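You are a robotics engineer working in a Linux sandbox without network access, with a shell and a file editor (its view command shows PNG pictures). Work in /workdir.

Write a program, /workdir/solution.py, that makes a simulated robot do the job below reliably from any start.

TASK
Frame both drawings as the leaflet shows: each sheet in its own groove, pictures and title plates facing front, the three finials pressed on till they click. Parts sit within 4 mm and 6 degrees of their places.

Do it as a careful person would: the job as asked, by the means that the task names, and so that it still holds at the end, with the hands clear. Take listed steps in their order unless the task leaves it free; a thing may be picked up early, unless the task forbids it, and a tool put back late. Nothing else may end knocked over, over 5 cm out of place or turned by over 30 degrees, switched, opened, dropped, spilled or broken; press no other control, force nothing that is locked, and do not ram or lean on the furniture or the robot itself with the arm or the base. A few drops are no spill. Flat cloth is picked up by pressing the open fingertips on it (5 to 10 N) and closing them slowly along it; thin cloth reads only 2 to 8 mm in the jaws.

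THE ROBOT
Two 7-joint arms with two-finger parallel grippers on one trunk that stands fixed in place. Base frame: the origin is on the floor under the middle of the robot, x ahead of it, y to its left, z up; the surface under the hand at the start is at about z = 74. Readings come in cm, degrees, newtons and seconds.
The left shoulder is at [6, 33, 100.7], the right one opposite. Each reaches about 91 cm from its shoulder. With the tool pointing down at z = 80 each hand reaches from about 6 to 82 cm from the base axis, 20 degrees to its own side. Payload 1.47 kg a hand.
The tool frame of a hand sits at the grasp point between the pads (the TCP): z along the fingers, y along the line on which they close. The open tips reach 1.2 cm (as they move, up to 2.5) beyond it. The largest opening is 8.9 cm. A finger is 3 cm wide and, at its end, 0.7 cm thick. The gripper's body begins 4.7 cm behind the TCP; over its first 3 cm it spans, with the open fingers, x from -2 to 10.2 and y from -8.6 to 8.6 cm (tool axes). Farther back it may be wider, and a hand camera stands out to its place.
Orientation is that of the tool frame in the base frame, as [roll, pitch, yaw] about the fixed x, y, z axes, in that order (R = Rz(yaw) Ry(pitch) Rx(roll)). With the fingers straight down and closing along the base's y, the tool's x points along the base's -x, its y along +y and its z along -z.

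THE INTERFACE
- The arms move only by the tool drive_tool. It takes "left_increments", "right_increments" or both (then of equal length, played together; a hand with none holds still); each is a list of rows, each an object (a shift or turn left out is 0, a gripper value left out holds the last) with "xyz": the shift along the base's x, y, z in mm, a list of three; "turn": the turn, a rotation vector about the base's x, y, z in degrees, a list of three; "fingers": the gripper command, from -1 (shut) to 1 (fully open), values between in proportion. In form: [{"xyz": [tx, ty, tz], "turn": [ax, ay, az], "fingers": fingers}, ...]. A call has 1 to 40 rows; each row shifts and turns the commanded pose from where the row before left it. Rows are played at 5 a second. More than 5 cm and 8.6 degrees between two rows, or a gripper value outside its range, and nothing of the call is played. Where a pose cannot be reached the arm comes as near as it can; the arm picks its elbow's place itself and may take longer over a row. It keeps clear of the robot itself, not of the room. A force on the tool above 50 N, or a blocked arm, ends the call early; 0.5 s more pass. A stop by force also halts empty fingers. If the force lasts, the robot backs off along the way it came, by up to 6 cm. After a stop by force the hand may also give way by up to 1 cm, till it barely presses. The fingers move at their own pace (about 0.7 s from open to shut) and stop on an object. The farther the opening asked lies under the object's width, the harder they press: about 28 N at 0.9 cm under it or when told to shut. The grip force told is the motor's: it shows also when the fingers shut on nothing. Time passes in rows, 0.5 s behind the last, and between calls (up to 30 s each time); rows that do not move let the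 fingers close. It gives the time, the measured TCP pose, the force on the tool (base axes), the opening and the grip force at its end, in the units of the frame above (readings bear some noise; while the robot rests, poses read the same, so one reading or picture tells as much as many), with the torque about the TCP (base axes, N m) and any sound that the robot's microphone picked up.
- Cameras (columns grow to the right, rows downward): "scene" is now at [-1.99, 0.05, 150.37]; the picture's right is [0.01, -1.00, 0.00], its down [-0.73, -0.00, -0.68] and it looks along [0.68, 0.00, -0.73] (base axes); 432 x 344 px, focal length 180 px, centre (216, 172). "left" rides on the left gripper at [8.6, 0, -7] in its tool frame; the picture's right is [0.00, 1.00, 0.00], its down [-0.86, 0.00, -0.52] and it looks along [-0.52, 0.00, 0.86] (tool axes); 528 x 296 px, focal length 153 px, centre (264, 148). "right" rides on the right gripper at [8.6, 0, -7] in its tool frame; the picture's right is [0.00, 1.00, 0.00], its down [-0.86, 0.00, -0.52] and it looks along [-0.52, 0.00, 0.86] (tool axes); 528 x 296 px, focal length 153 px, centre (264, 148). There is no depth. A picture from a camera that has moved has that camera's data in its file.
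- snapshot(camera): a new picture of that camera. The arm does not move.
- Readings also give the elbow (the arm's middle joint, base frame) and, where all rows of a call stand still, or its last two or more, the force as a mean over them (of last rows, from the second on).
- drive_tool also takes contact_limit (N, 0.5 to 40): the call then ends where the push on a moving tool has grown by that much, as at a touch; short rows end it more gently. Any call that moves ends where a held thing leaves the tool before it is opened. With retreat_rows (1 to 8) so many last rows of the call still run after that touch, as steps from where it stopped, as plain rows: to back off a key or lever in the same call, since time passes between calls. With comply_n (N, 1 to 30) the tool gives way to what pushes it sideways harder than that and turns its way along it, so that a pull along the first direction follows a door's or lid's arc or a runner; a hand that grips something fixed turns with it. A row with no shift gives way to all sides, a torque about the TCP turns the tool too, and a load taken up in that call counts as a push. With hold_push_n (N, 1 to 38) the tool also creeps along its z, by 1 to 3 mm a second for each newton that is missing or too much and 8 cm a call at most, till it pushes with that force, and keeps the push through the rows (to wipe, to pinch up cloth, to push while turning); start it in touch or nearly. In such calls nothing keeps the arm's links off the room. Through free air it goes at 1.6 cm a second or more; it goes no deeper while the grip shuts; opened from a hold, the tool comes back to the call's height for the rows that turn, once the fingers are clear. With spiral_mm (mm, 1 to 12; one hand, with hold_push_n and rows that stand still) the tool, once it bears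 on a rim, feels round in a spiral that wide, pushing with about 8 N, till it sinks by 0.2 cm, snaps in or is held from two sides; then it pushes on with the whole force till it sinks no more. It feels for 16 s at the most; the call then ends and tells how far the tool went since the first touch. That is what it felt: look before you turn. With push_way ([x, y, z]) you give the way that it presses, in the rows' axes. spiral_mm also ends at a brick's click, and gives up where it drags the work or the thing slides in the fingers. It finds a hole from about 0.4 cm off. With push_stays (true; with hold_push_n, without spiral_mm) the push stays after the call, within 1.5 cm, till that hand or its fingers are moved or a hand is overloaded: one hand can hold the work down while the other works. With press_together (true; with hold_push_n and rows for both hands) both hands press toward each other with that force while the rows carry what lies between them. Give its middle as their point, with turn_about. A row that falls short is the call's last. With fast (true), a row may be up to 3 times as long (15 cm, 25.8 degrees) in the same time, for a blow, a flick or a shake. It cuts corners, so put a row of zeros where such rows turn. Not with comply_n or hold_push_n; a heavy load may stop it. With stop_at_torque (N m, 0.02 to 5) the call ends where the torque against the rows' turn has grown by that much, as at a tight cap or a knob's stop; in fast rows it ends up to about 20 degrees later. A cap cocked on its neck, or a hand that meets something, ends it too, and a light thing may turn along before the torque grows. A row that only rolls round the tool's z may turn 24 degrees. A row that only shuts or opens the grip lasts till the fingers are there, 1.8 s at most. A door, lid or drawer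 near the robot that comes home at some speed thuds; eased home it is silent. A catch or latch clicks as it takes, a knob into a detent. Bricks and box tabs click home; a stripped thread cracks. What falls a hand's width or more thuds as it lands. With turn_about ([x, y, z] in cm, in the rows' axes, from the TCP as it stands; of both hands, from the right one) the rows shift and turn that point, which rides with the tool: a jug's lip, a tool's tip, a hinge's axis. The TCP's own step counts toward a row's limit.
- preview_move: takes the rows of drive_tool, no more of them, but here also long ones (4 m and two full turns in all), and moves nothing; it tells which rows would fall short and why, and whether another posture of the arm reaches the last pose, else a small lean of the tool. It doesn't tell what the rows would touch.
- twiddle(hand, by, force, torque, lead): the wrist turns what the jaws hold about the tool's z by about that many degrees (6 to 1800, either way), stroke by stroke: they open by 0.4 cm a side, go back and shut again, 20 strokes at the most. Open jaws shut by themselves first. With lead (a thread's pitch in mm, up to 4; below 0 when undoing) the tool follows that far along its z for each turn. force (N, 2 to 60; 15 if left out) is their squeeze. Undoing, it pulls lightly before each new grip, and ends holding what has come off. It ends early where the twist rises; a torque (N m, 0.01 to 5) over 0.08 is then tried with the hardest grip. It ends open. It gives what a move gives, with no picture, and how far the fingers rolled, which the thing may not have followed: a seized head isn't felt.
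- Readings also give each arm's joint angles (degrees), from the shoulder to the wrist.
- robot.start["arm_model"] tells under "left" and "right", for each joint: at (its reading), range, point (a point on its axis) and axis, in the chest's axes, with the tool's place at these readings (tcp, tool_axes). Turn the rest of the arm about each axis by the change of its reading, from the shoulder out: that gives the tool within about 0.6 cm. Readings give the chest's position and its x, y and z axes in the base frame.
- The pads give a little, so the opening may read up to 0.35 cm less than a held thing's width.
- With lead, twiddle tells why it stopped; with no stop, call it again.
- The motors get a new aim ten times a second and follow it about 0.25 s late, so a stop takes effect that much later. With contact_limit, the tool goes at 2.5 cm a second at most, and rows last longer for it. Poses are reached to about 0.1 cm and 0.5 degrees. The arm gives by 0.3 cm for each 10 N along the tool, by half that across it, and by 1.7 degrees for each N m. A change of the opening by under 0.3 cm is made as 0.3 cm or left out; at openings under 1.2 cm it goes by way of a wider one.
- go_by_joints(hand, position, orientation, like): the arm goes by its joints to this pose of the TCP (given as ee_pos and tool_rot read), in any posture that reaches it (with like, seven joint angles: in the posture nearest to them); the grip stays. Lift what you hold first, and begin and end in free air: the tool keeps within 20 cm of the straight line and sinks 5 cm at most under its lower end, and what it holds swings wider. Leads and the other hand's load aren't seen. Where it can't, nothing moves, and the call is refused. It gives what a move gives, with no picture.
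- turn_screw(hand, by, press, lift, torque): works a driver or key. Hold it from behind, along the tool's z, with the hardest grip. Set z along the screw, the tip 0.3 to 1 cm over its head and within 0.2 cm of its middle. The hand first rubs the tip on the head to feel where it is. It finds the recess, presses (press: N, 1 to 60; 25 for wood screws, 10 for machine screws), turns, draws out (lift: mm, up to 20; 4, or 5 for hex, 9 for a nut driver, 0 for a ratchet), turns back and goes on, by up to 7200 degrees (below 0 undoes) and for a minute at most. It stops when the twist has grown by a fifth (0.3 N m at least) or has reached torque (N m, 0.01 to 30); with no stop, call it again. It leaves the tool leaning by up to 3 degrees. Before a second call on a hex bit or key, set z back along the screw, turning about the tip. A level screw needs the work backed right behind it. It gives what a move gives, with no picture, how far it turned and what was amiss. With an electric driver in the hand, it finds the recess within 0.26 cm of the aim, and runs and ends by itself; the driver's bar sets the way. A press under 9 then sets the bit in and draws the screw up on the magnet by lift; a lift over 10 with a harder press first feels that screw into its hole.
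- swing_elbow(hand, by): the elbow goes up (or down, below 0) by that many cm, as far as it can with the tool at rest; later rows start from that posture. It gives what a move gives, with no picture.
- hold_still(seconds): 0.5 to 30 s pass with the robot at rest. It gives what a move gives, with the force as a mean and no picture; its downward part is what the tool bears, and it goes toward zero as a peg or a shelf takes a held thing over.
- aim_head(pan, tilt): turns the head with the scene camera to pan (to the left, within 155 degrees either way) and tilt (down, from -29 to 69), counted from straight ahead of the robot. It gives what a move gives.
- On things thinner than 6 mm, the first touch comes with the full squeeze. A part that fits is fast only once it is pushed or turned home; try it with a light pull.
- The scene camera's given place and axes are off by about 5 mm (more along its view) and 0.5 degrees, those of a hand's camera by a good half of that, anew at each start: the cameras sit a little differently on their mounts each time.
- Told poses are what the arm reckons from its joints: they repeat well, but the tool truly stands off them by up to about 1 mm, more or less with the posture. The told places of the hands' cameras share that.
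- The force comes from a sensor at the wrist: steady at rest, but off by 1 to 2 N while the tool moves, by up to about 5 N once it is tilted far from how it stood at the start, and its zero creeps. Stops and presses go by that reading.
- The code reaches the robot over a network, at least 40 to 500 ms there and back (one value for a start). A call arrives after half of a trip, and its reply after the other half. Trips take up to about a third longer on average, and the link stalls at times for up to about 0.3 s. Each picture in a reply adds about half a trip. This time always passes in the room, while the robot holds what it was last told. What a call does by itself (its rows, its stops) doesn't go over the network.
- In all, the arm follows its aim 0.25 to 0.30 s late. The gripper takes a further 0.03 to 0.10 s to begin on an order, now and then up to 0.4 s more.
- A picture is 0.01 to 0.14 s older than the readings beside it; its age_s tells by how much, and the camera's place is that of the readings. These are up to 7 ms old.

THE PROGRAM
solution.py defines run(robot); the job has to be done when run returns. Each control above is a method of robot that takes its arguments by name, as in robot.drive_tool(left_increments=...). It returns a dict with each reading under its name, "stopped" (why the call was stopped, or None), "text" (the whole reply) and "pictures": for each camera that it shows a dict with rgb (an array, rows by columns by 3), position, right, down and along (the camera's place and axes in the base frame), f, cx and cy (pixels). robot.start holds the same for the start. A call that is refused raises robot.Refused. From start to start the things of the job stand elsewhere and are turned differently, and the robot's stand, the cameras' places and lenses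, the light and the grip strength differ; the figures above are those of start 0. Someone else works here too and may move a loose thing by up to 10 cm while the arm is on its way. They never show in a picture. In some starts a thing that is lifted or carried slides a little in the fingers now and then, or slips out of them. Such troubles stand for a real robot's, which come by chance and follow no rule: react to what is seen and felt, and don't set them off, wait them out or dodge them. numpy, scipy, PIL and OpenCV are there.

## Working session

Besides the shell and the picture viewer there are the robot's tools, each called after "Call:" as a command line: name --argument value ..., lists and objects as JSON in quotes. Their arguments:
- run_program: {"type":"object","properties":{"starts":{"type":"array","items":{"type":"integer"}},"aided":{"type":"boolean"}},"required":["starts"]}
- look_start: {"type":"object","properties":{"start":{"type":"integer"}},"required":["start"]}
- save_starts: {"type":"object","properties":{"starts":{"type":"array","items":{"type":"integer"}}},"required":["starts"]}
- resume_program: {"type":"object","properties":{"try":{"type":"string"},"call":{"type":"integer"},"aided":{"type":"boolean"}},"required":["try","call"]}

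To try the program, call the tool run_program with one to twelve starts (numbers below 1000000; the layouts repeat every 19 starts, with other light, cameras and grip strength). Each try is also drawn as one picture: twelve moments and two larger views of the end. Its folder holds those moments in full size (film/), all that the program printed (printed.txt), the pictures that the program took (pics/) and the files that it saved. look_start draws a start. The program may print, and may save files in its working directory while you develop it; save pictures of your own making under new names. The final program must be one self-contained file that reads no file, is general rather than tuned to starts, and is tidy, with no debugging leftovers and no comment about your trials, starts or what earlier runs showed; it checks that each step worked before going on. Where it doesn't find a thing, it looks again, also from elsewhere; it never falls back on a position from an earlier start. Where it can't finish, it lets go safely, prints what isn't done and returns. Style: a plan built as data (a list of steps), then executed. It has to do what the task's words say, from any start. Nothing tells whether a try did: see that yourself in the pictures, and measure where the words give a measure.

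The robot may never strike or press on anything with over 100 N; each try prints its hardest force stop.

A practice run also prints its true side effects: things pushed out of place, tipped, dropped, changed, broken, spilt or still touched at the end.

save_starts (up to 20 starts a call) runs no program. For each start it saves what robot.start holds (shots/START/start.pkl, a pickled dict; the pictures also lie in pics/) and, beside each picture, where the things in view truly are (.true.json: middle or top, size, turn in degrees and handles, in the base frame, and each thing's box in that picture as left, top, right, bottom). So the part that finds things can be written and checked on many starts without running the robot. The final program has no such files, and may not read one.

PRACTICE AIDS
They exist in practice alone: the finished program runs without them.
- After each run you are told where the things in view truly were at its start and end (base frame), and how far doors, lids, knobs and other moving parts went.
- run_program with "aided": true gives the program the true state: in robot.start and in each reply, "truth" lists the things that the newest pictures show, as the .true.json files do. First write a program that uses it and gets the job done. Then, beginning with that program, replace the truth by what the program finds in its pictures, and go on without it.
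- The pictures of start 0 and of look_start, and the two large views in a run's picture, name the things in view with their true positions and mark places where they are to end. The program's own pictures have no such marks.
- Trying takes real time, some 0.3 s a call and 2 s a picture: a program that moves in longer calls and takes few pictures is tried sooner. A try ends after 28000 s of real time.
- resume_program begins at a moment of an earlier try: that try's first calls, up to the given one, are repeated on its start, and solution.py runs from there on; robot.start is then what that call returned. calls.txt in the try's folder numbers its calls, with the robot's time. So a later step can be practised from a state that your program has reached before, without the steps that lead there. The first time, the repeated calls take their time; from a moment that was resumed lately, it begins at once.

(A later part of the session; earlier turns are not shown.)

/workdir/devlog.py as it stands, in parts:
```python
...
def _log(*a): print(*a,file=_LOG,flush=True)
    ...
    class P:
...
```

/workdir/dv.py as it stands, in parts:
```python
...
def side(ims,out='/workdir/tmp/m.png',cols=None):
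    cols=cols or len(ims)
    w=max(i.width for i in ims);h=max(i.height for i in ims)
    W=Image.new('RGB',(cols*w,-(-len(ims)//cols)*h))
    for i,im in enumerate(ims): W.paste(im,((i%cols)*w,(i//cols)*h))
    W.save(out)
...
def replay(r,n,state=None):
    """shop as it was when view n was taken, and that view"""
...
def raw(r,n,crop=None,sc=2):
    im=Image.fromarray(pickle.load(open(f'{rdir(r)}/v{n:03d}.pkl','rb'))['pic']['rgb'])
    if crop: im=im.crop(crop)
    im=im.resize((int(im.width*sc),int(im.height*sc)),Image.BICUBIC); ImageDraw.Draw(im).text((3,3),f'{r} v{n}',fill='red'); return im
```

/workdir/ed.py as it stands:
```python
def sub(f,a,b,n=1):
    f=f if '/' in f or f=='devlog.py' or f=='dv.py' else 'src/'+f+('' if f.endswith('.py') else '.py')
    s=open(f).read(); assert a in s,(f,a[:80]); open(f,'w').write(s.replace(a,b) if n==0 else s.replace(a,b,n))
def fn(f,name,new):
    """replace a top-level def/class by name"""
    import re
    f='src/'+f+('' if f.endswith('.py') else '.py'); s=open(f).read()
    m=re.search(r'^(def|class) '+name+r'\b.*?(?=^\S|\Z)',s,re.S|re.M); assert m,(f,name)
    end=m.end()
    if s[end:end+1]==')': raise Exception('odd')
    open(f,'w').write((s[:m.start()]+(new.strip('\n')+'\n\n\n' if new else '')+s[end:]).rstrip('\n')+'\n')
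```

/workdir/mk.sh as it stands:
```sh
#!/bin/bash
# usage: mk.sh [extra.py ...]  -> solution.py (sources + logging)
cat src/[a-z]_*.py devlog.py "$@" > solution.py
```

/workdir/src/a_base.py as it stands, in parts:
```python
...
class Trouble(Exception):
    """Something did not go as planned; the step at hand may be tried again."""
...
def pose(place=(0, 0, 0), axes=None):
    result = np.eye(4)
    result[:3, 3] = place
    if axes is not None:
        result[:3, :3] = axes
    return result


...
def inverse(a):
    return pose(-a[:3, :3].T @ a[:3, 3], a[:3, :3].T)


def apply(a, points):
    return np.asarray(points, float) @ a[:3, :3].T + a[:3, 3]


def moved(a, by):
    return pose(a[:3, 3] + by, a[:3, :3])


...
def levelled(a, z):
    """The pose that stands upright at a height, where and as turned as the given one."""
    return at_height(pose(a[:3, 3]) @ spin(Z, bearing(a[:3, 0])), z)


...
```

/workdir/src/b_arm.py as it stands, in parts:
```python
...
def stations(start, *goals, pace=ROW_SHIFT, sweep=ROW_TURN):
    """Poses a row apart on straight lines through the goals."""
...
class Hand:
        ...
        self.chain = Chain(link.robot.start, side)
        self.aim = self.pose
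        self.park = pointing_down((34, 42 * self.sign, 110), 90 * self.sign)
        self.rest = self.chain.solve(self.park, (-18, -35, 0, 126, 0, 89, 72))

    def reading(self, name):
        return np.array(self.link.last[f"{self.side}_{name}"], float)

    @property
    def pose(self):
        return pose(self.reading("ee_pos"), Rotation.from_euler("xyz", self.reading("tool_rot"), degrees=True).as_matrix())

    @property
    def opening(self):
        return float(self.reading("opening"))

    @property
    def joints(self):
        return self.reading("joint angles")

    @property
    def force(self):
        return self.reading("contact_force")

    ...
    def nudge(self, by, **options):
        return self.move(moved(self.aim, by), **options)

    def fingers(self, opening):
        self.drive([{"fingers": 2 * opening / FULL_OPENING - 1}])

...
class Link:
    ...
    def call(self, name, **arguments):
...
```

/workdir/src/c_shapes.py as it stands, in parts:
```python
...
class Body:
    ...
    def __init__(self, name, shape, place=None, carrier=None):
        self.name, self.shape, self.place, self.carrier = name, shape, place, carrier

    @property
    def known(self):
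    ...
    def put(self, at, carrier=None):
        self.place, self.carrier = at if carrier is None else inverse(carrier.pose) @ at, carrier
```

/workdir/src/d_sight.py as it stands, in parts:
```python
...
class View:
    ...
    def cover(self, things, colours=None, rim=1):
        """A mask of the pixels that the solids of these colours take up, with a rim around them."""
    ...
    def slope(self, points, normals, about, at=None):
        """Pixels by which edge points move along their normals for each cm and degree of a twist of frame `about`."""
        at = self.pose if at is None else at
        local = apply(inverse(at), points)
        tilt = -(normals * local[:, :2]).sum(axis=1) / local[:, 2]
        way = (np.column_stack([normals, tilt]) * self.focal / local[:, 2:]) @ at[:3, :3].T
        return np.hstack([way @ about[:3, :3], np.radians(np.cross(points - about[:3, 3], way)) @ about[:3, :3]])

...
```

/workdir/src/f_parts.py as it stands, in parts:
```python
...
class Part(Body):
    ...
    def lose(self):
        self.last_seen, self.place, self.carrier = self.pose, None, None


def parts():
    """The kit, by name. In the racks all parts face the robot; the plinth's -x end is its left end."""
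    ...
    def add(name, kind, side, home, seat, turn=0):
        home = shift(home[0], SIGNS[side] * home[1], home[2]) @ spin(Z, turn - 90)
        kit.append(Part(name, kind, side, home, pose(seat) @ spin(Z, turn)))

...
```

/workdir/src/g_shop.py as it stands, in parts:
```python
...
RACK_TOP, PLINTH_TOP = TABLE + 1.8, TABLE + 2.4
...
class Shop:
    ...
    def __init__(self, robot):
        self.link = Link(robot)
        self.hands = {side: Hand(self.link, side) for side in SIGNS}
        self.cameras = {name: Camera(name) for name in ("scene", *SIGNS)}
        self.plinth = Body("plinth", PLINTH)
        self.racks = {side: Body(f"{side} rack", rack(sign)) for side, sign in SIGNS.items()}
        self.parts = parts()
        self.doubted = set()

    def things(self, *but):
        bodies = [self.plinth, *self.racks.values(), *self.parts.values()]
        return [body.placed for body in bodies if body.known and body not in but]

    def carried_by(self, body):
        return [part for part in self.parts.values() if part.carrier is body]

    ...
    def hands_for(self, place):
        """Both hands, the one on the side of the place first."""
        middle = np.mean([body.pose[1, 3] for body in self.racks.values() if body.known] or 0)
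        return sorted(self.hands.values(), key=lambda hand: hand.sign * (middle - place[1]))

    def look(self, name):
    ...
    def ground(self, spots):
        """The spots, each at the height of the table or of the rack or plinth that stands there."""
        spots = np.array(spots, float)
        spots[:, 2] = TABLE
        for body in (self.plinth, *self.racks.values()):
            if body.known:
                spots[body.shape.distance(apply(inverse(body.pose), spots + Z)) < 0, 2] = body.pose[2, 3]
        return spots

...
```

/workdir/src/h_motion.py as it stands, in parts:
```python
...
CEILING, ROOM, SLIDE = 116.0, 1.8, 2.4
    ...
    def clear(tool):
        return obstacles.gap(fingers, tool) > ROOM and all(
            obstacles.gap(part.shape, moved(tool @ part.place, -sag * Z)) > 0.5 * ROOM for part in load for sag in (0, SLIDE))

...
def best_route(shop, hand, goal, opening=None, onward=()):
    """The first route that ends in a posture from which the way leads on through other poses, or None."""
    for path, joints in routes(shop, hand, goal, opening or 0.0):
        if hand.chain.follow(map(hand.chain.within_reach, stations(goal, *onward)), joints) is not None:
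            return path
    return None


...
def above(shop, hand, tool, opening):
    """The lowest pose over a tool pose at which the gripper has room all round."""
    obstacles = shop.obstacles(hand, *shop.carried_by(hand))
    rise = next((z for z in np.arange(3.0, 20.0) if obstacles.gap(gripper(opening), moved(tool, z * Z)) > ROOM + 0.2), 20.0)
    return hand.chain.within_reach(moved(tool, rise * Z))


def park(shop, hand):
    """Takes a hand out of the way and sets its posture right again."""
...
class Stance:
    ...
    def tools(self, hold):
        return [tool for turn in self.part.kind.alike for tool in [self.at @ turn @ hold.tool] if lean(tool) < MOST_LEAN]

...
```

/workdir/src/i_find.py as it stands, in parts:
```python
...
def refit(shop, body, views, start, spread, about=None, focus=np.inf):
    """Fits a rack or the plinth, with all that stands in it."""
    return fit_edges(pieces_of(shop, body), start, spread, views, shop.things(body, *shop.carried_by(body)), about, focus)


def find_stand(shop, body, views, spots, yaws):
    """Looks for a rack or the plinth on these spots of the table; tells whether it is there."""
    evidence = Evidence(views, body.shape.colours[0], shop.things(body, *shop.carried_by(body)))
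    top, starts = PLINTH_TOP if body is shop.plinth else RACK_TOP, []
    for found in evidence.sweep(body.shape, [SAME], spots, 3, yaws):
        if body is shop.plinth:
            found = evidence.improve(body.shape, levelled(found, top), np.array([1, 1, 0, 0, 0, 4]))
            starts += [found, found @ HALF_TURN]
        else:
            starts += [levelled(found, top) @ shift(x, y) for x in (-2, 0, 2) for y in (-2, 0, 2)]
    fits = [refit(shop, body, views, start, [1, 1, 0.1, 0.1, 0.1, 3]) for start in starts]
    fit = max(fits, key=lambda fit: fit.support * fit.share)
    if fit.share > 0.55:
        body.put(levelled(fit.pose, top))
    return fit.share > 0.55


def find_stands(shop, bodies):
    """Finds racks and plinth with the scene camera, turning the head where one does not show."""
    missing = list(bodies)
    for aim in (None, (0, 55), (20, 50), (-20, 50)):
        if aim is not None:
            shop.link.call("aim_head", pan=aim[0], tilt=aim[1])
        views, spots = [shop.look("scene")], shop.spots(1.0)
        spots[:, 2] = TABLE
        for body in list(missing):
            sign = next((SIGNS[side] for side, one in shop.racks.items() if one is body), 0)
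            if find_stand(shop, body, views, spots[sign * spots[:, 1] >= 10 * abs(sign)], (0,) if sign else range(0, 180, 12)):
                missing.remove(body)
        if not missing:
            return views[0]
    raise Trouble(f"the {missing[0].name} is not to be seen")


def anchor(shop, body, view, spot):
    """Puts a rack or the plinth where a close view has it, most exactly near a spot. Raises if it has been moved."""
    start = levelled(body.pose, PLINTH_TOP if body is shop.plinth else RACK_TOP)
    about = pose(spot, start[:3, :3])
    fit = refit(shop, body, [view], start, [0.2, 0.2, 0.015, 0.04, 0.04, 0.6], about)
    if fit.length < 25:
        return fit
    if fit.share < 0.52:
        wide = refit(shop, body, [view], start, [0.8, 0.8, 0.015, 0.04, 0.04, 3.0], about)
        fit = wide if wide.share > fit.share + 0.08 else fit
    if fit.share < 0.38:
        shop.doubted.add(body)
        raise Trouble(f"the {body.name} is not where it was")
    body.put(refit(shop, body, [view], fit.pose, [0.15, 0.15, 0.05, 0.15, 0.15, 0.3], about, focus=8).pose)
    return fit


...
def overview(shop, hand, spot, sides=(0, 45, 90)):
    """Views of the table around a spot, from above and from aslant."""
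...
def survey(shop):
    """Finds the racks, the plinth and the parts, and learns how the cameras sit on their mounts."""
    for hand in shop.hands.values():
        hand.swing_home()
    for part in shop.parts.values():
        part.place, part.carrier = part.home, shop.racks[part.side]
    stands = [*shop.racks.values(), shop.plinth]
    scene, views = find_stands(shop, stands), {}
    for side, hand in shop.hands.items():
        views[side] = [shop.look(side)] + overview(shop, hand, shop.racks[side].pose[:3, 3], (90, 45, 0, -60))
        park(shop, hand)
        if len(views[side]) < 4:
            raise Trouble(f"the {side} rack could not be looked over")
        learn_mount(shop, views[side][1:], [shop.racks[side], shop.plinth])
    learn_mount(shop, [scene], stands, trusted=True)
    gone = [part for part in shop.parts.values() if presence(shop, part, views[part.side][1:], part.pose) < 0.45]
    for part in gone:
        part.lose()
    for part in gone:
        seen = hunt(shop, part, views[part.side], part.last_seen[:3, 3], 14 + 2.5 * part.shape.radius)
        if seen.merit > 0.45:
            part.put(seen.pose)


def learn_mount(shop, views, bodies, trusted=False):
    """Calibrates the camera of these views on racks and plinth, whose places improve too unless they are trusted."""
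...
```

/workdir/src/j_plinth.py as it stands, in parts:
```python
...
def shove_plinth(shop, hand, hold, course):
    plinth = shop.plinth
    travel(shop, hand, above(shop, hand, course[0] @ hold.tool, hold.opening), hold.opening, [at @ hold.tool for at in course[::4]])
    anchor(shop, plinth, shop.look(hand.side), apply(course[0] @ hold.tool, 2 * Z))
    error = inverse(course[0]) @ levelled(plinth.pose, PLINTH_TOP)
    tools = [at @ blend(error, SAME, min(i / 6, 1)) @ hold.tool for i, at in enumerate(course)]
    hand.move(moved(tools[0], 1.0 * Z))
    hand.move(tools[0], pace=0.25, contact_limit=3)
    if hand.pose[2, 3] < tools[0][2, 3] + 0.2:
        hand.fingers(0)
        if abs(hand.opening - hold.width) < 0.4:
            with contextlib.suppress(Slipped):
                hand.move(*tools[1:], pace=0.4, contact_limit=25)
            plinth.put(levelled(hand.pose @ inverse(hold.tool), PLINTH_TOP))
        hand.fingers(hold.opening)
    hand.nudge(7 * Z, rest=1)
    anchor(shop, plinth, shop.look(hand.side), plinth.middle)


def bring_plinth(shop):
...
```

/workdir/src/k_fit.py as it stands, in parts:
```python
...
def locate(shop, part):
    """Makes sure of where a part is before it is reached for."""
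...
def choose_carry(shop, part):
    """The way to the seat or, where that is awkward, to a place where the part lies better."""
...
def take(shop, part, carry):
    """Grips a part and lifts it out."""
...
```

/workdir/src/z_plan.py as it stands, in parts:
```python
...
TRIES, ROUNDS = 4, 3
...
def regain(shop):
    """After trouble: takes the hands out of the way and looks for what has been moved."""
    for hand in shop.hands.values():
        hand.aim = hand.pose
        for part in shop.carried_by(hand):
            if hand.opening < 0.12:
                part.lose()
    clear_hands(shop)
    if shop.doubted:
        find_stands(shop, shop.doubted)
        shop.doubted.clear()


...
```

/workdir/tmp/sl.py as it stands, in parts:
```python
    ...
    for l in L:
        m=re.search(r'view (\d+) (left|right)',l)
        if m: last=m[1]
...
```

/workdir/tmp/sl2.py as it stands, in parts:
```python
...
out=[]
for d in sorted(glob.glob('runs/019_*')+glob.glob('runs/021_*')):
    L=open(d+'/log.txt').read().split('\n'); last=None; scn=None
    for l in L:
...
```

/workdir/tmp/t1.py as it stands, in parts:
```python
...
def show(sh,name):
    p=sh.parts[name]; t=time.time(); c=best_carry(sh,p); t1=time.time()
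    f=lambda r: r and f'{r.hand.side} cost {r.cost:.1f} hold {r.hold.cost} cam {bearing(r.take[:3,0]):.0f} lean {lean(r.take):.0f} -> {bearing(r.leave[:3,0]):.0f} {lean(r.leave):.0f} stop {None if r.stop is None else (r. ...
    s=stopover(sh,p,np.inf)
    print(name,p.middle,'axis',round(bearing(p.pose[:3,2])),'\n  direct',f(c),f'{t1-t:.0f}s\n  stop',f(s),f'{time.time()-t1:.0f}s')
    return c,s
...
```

View /workdir/tmp/m.png

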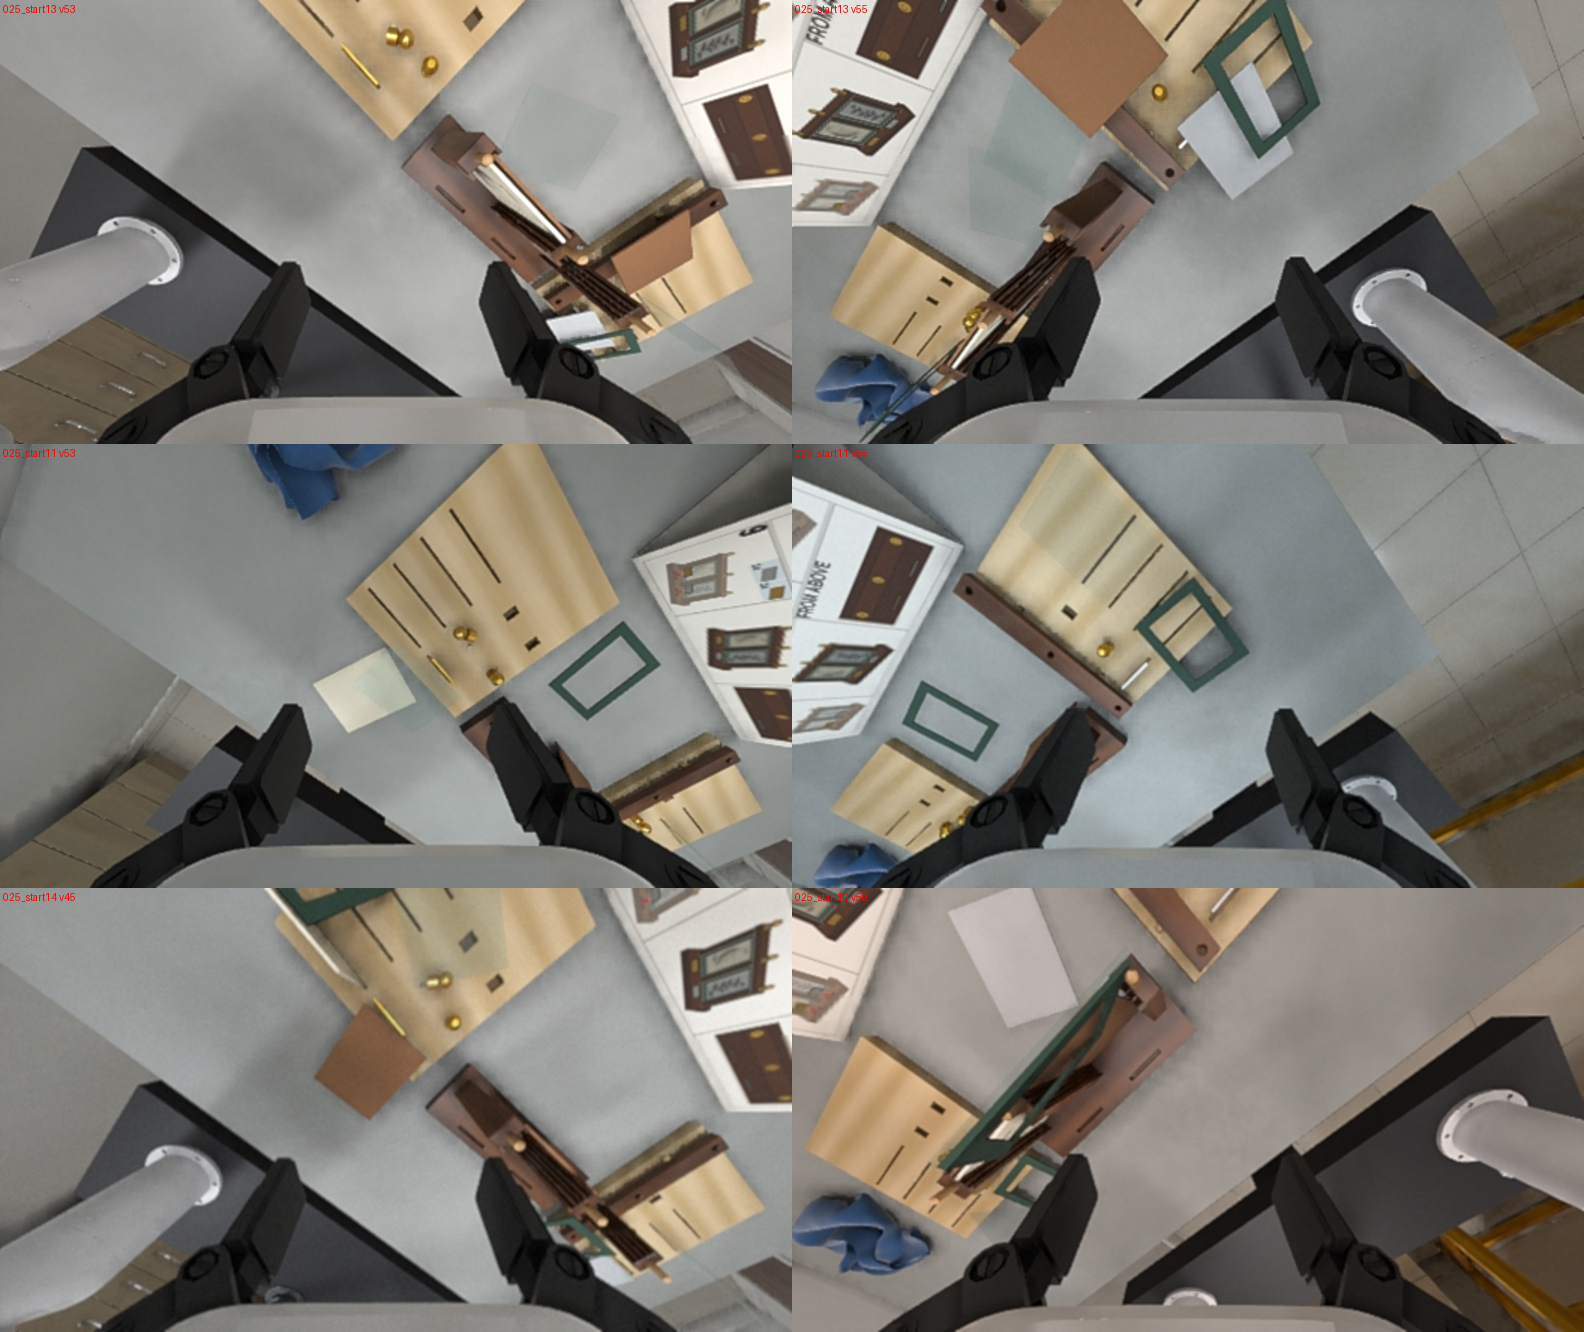

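```bash
cd /workdir; cat > tmp/an.py <<'E'
from dv import *
import re
def lengthwise(fit):
    res=np.zeros((2,2))
    for view,loc,px,nr,w in fit.matches:
        s=np.abs(view.slope(apply(fit.pose,loc),nr,fit.pose)[:,:2]); k=s[:,0]>s[:,1]
        for i,m in enumerate((k,~k)): res[i]+=(w[m].sum(),m.sum())
    return res
rows=[]
for d in sorted(glob.glob('runs/021_*'))[:6]+['runs/025_start2','runs/025_start8','runs/019_start6']:
    L=open(d+'/log.txt').read().split('\n'); last=None
    for l in L:
        m=re.search(r'view (\d+) (left|right)',l)
        if m: last=int(m[1])
        m=re.match(r' (!)?anchor:? (?:the )?(plinth|left rack|right rack)',l)
        if not m: continue
        sh,v=replay(d[5:],last); body=sh.plinth if m[2]=='plinth' else sh.racks[m[2].split()[0]]
        start=levelled(body.pose,PLINTH_TOP if body is sh.plinth else RACK_TOP)
        fit=refit(sh,body,[v],start,[0.2,0.2,0.015,0.04,0.04,0.6]); r=lengthwise(fit)
        rows.append((d[5:],last,m[2],len(sh.carried_by(body)),round(fit.share,2),round(fit.length),(r[:,0]/(r[:,1]+1e-9)).round(2),r[:,1]))
for r in sorted(rows,key=lambda r:r[6].min())[:42]: print(*r)
print(len(rows)); print(sorted(r[4] for r in rows)[:50])
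E
./py tmp/an.py
```

```text
021_start11 97 plinth 14 0.76 23 [0.   0.63] [ 0. 28.]
021_start13 82 plinth 11 0.96 18 [0.   0.93] [ 0. 19.]
021_start14 82 plinth 11 0.96 23 [0.   0.99] [ 0. 22.]
021_start15 82 plinth 11 0.97 22 [0.   0.98] [ 0. 22.]
021_start16 85 plinth 11 0.92 23 [0.   0.94] [ 0. 22.]
021_start17 82 plinth 11 0.95 23 [0.   0.99] [ 0. 22.]
025_start2 12 plinth 0 0.45 117 [0.02 0.56] [28. 94.]
025_start2 18 plinth 0 0.43 117 [0.02 0.53] [27. 95.]
025_start2 20 plinth 0 0.44 118 [0.02 0.53] [27. 95.]
025_start2 22 plinth 0 0.43 118 [0.02 0.53] [27. 95.]
025_start2 26 plinth 0 0.44 119 [0.02 0.55] [28. 95.]
025_start2 14 plinth 0 0.44 118 [0.03 0.53] [27. 95.]
025_start2 16 plinth 0 0.44 118 [0.03 0.53] [27. 95.]
025_start2 19 plinth 0 0.41 98 [0.03 0.47] [27. 83.]
025_start2 21 plinth 0 0.42 97 [0.03 0.48] [27. 83.]
025_start2 24 plinth 0 0.43 117 [0.03 0.52] [27. 95.]
025_start2 25 plinth 0 0.39 99 [0.03 0.44] [27. 85.]
025_start2 13 plinth 0 0.39 97 [0.04 0.44] [27. 83.]
025_start2 17 plinth 0 0.41 98 [0.04 0.47] [27. 83.]
025_start2 27 plinth 0 0.41 98 [0.04 0.48] [27. 83.]
025_start2 15 plinth 0 0.38 101 [0.12 0.42] [30. 84.]
025_start2 23 plinth 0 0.41 102 [0.12 0.45] [30. 85.]
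021_start16 13 plinth 0 0.18 97 [0.16 0.16] [27. 83.]
021_start16 84 plinth 11 0.59 158 [0.16 0.56] [ 36. 156.]
019_start6 12 plinth 0 0.25 110 [0.33 0.16] [ 23. 125.]
021_start15 81 plinth 11 0.68 153 [0.18 0.64] [ 29. 155.]
021_start11 81 plinth 11 0.66 154 [0.19 0.62] [ 31. 153.]
021_start13 83 plinth 12 0.79 134 [0.22 0.6 ] [ 29. 166.]
021_start13 99 plinth 15 0.7 193 [0.23 0.5 ] [ 67. 238.]
021_start14 81 plinth 11 0.66 168 [0.23 0.62] [ 37. 165.]
021_start14 99 plinth 15 0.65 194 [0.23 0.48] [ 68. 233.]
025_start8 13 plinth 0 0.32 60 [0.35 0.23] [29. 38.]
021_start13 81 plinth 11 0.69 150 [0.24 0.63] [ 29. 154.]
021_start15 83 plinth 12 0.81 115 [0.24 0.6 ] [ 29. 144.]
021_start16 72 plinth 9 0.65 163 [0.25 0.54] [ 59. 171.]
021_start16 78 plinth 10 0.6 170 [0.25 0.48] [ 66. 175.]
019_start6 71 plinth 9 0.6 169 [0.25 0.49] [ 66. 172.]
021_start11 110 plinth 17 0.59 373 [0.26 0.6 ] [123. 314.]
021_start16 80 plinth 10 0.59 175 [0.26 0.47] [ 68. 179.]
021_start14 69 plinth 9 0.64 177 [0.27 0.53] [ 66. 180.]
021_start14 83 plinth 12 0.82 120 [0.27 0.63] [ 32. 143.]
021_start16 34 plinth 3 0.77 154 [0.27 0.65] [ 52. 161.]
501
[np.float64(0.18), np.float64(0.25), np.float64(0.32), np.float64(0.38), np.float64(0.39), np.float64(0.39), np.float64(0.41), np.float64(0.41), np.float64(0.41), np.float64(0.41), np.float64(0.42), np.float64(0.43), np.float64(0.43), np.float64(0.43), np.float64(0.44), np.float64(0.44), np.float64(0.44), np.float64(0.44), np.float64(0.45), np.float64(0.59), np.float64(0.59), np.float64(0.59), np.float64(0.59), np.float64(0.59), np.float64(0.6), np.float64(0.6), np.float64(0.6), np.float64(0.6), np.float64(0.61), np.float64(0.61), np.float64(0.61), np.float64(0.61), np.float64(0.61), np.float64(0.62), np.float64(0.62), np.float64(0.62), np.float64(0.62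), np.float64(0.62), np.float64(0.63), np.float64(0.63), np.float64(0.63), np.float64(0.63), np.float64(0.63), np.float64(0.64), np.float64(0.64), np.float64(0.64), np.float64(0.64), np.float64(0.64), np.float64(0.64), np.float64(0.64)]
```

```bash
cd /workdir; ./py - <<E
from ed import *
sub('i_find','''    fits = [refit(shop, body, views, start, [1, 1, 0.1, 0.1, 0.1, 3]) for start in starts]
    fit = max(fits, key=lambda fit: fit.support * fit.share)
    if fit.share > 0.55:
        body.put(levelled(fit.pose, top))
    return fit.share > 0.55
''','''    fits = [refit(shop, body, views, start, [1, 1, 0.1, 0.1, 0.1, 3]) for start in starts]
    fit = max(fits, key=lambda fit: fit.support * fit.share)
    if body.known:
        kept = refit(shop, body, views, body.pose, [0.2, 0.2, 0.1, 0.1, 0.1, 0.5])
        if kept.support * kept.share > 0.85 * fit.support * fit.share:
            return True
    if fit.share > 0.55:
        body.put(levelled(fit.pose, top))
        body.complaints = 0
    return fit.share > 0.55
''')
sub('i_find','''    if fit.share < 0.52:
        wide''','''    if fit.share < 0.56:
        wide''')
sub('i_find','''    if fit.share < 0.38:
        shop.doubted.add(body)
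''','''    if fit.share < 0.52 - 0.08 * body.complaints:
        body.complaints += 1
''')
sub('i_find','''def find_stands(shop, bodies):
    """Finds racks and plinth with the scene camera, turning the head where one does not show."""
    missing = list(bodies)
''','''def find_stands(shop):
    """Finds racks and plinth with the scene camera, turning the head where one does not show."""
    missing = shop.stands
''')
sub('i_find','''    stands = [*shop.racks.values(), shop.plinth]
    scene, views = find_stands(shop, stands), {}''','''    scene, views = find_stands(shop), {}''')
sub('i_find','learn_mount(shop, [scene], stands, trusted=True)','learn_mount(shop, [scene], shop.stands, trusted=True)')
sub('g_shop','''        self.doubted = set()

    def things(self, *but):
        bodies = [self.plinth, *self.racks.values(), *self.parts.values()]
        return [body.placed for body in bodies if body.known and body not in but]
''','''
    @property
    def stands(self):
        return [*self.racks.values(), self.plinth]

    def things(self, *but):
        return [body.placed for body in (*self.stands, *self.parts.values()) if body.known and body not in but]
''')
sub('g_shop','for body in (self.plinth, *self.racks.values()):','for body in self.stands:')
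sub('c_shapes','''self.name, self.shape, self.place, self.carrier = name, shape, place, carrier
''','''self.name, self.shape, self.place, self.carrier = name, shape, place, carrier
        self.complaints = 0
''')
sub('z_plan','''    if shop.doubted:
        find_stands(shop, shop.doubted)
        shop.doubted.clear()
''','''    find_stands(shop)
''')
sub('j_plinth','''            plinth.put(levelled(hand.pose @ inverse(hold.tool), PLINTH_TOP))
        hand.fingers(hold.opening)
    hand.nudge(7 * Z, rest=1)
''','''            plinth.put(levelled(hand.pose @ inverse(hold.tool), PLINTH_TOP))
        hand.fingers(hold.opening)
    hand.nudge(7 * Z, rest=1)
    if not gripped:
        raise Trouble("the plinth could not be gripped")
''')
sub('j_plinth','''    if hand.pose[2, 3] < tools[0][2, 3] + 0.2:
        hand.fingers(0)
        if abs(hand.opening - hold.width) < 0.4:
''','''    gripped = hand.pose[2, 3] < tools[0][2, 3] + 0.2
    if gripped:
        hand.fingers(0)
        gripped = abs(hand.opening - hold.width) < 0.4
        if gripped:
''')
E
grep -n "doubted" src/*; cat > tmp/t2.py <<'E'
from dv import *
ims=[]
for r,n in (('025_start13',55),('025_start11',55),('025_start14',45),('025_start10',51)):
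    sh,v=replay(r,n); L,W,G=[cv2.GaussianBlur(t,(0,0),1.0) for t in v.tints]
    m=v.cover([b.placed for b in sh.racks.values()],rim=0)&(W>0.3)
    k=np.median(G[m]/W[m]); print(r,'beech',np.median(W[m]),np.median(G[m]),k, np.polyfit(W[m],G[m],1))
    f=lambda a,lo,hi: Image.fromarray(np.uint8(np.clip((a-lo)/(hi-lo),0,1)*255)).convert('RGB')
    ims+=[raw(r,n,sc=1),f(G-k*W,-0.04,0.06),f(L,-0.3,0.4)]
side(ims,cols=3)
E
./py tmp/t2.py
```

```text
025_start13 beech 0.42057 0.036615737 0.10928838 [-0.04  0.04]
025_start11 beech 0.35818642 0.043379594 0.12197211 [ 0.13 -0.01]
025_start14 beech 0.38437027 0.042407513 0.11828673 [-0.1   0.07]
025_start10 beech 0.40297726 0.04788628 0.12336782 [ 0.13 -0.01]
```

View /workdir/tmp/m.png

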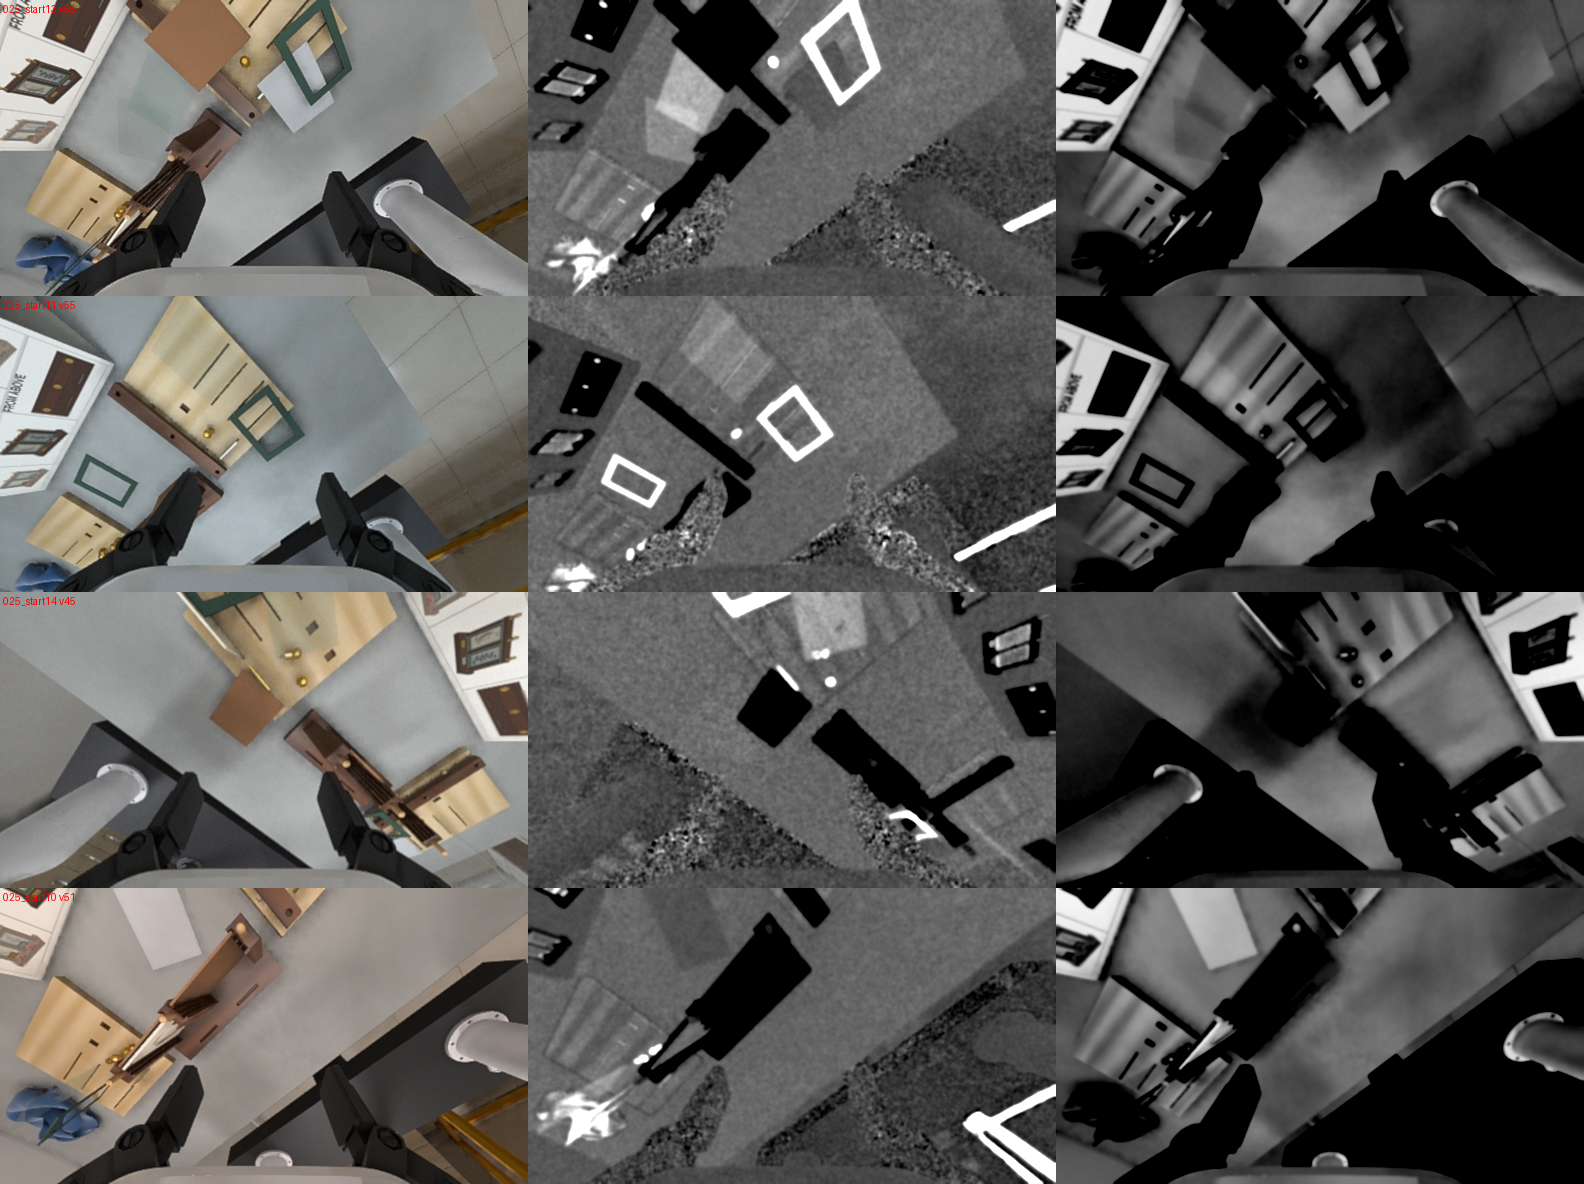

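```bash
cd /workdir; cat > tmp/dropx.py <<'E'
import random as _r
_FP=fit_part; _PF=press_finial
def _release(shop,hand,goal,rng):
    path=best_route(shop,hand,goal) 
    if path is None: return False
    path=stations(hand.aim,*path); k=rng.randrange(1,len(path)+1); P=[hand.aim]+path[:k+1]
    rows=[{"xyz":(10*w).tolist(),"turn":t.tolist()} for w,t in map(between,P,P[1:])]; rows[k-1]['fingers']=min(1,2*(hand.opening+1.2)/8.9-1)
    shop.link.call('drive_tool',**{hand.side+'_increments':rows}); hand.aim=P[-1]; hand.fingers(0)
    _log('RELEASED',k,len(path)); return True
def _dropper(shop,name):
    part=shop.parts[name]; seed=str(round(shop.racks['left'].pose[0,3],2))
    r=_r.Random(part.kind.name+seed); side=r.choice(['left','right']); go=r.random()<0.75
    if 'post' in name or not go or (part.side!=side and 'rail' not in name) or 'middle' in name or (part.kind.name in('rail','finial') and r.random()<0.5): return _FP(shop,name)
    locate(shop,part); take(shop,part,choose_carry(shop,part)); hand=part.carrier
    hover=moved(part.carry.leave,(part.kind.mouth+SLIDE+1.0)*Z)
    _release(shop,hand,above(shop,hand,moved(hover,-3*Z),2.2),r)
    part.lose(); park(shop,hand); spot=part.last_seen[:3,3]; hand=shop.hands_for(spot)[0]
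    views=[shop.look('scene')]+overview(shop,hand,spot,(0,45,90,-45))
    key={'drawing':'study'}.get(part.kind.name,part.kind.name); c=[t for t in views[-2].truth if key in t['name']] if views else []
    _log('DROP',name,'from',spot,'views',[v.n for v in views],[(t['centre'],t['yaw'],t['tilt']) for t in c]); park(shop,hand)
_mp=make_plan
def make_plan(): return [s._replace(action=_dropper) if s.action in (_FP,_PF) else s for s in _mp()]
TRIES=2; ROUNDS=1; _SKIP=True
E
./mk.sh tmp/dropx.py; ./py -c "import solution" && rm -f log.txt
```

```text
(no output)
```

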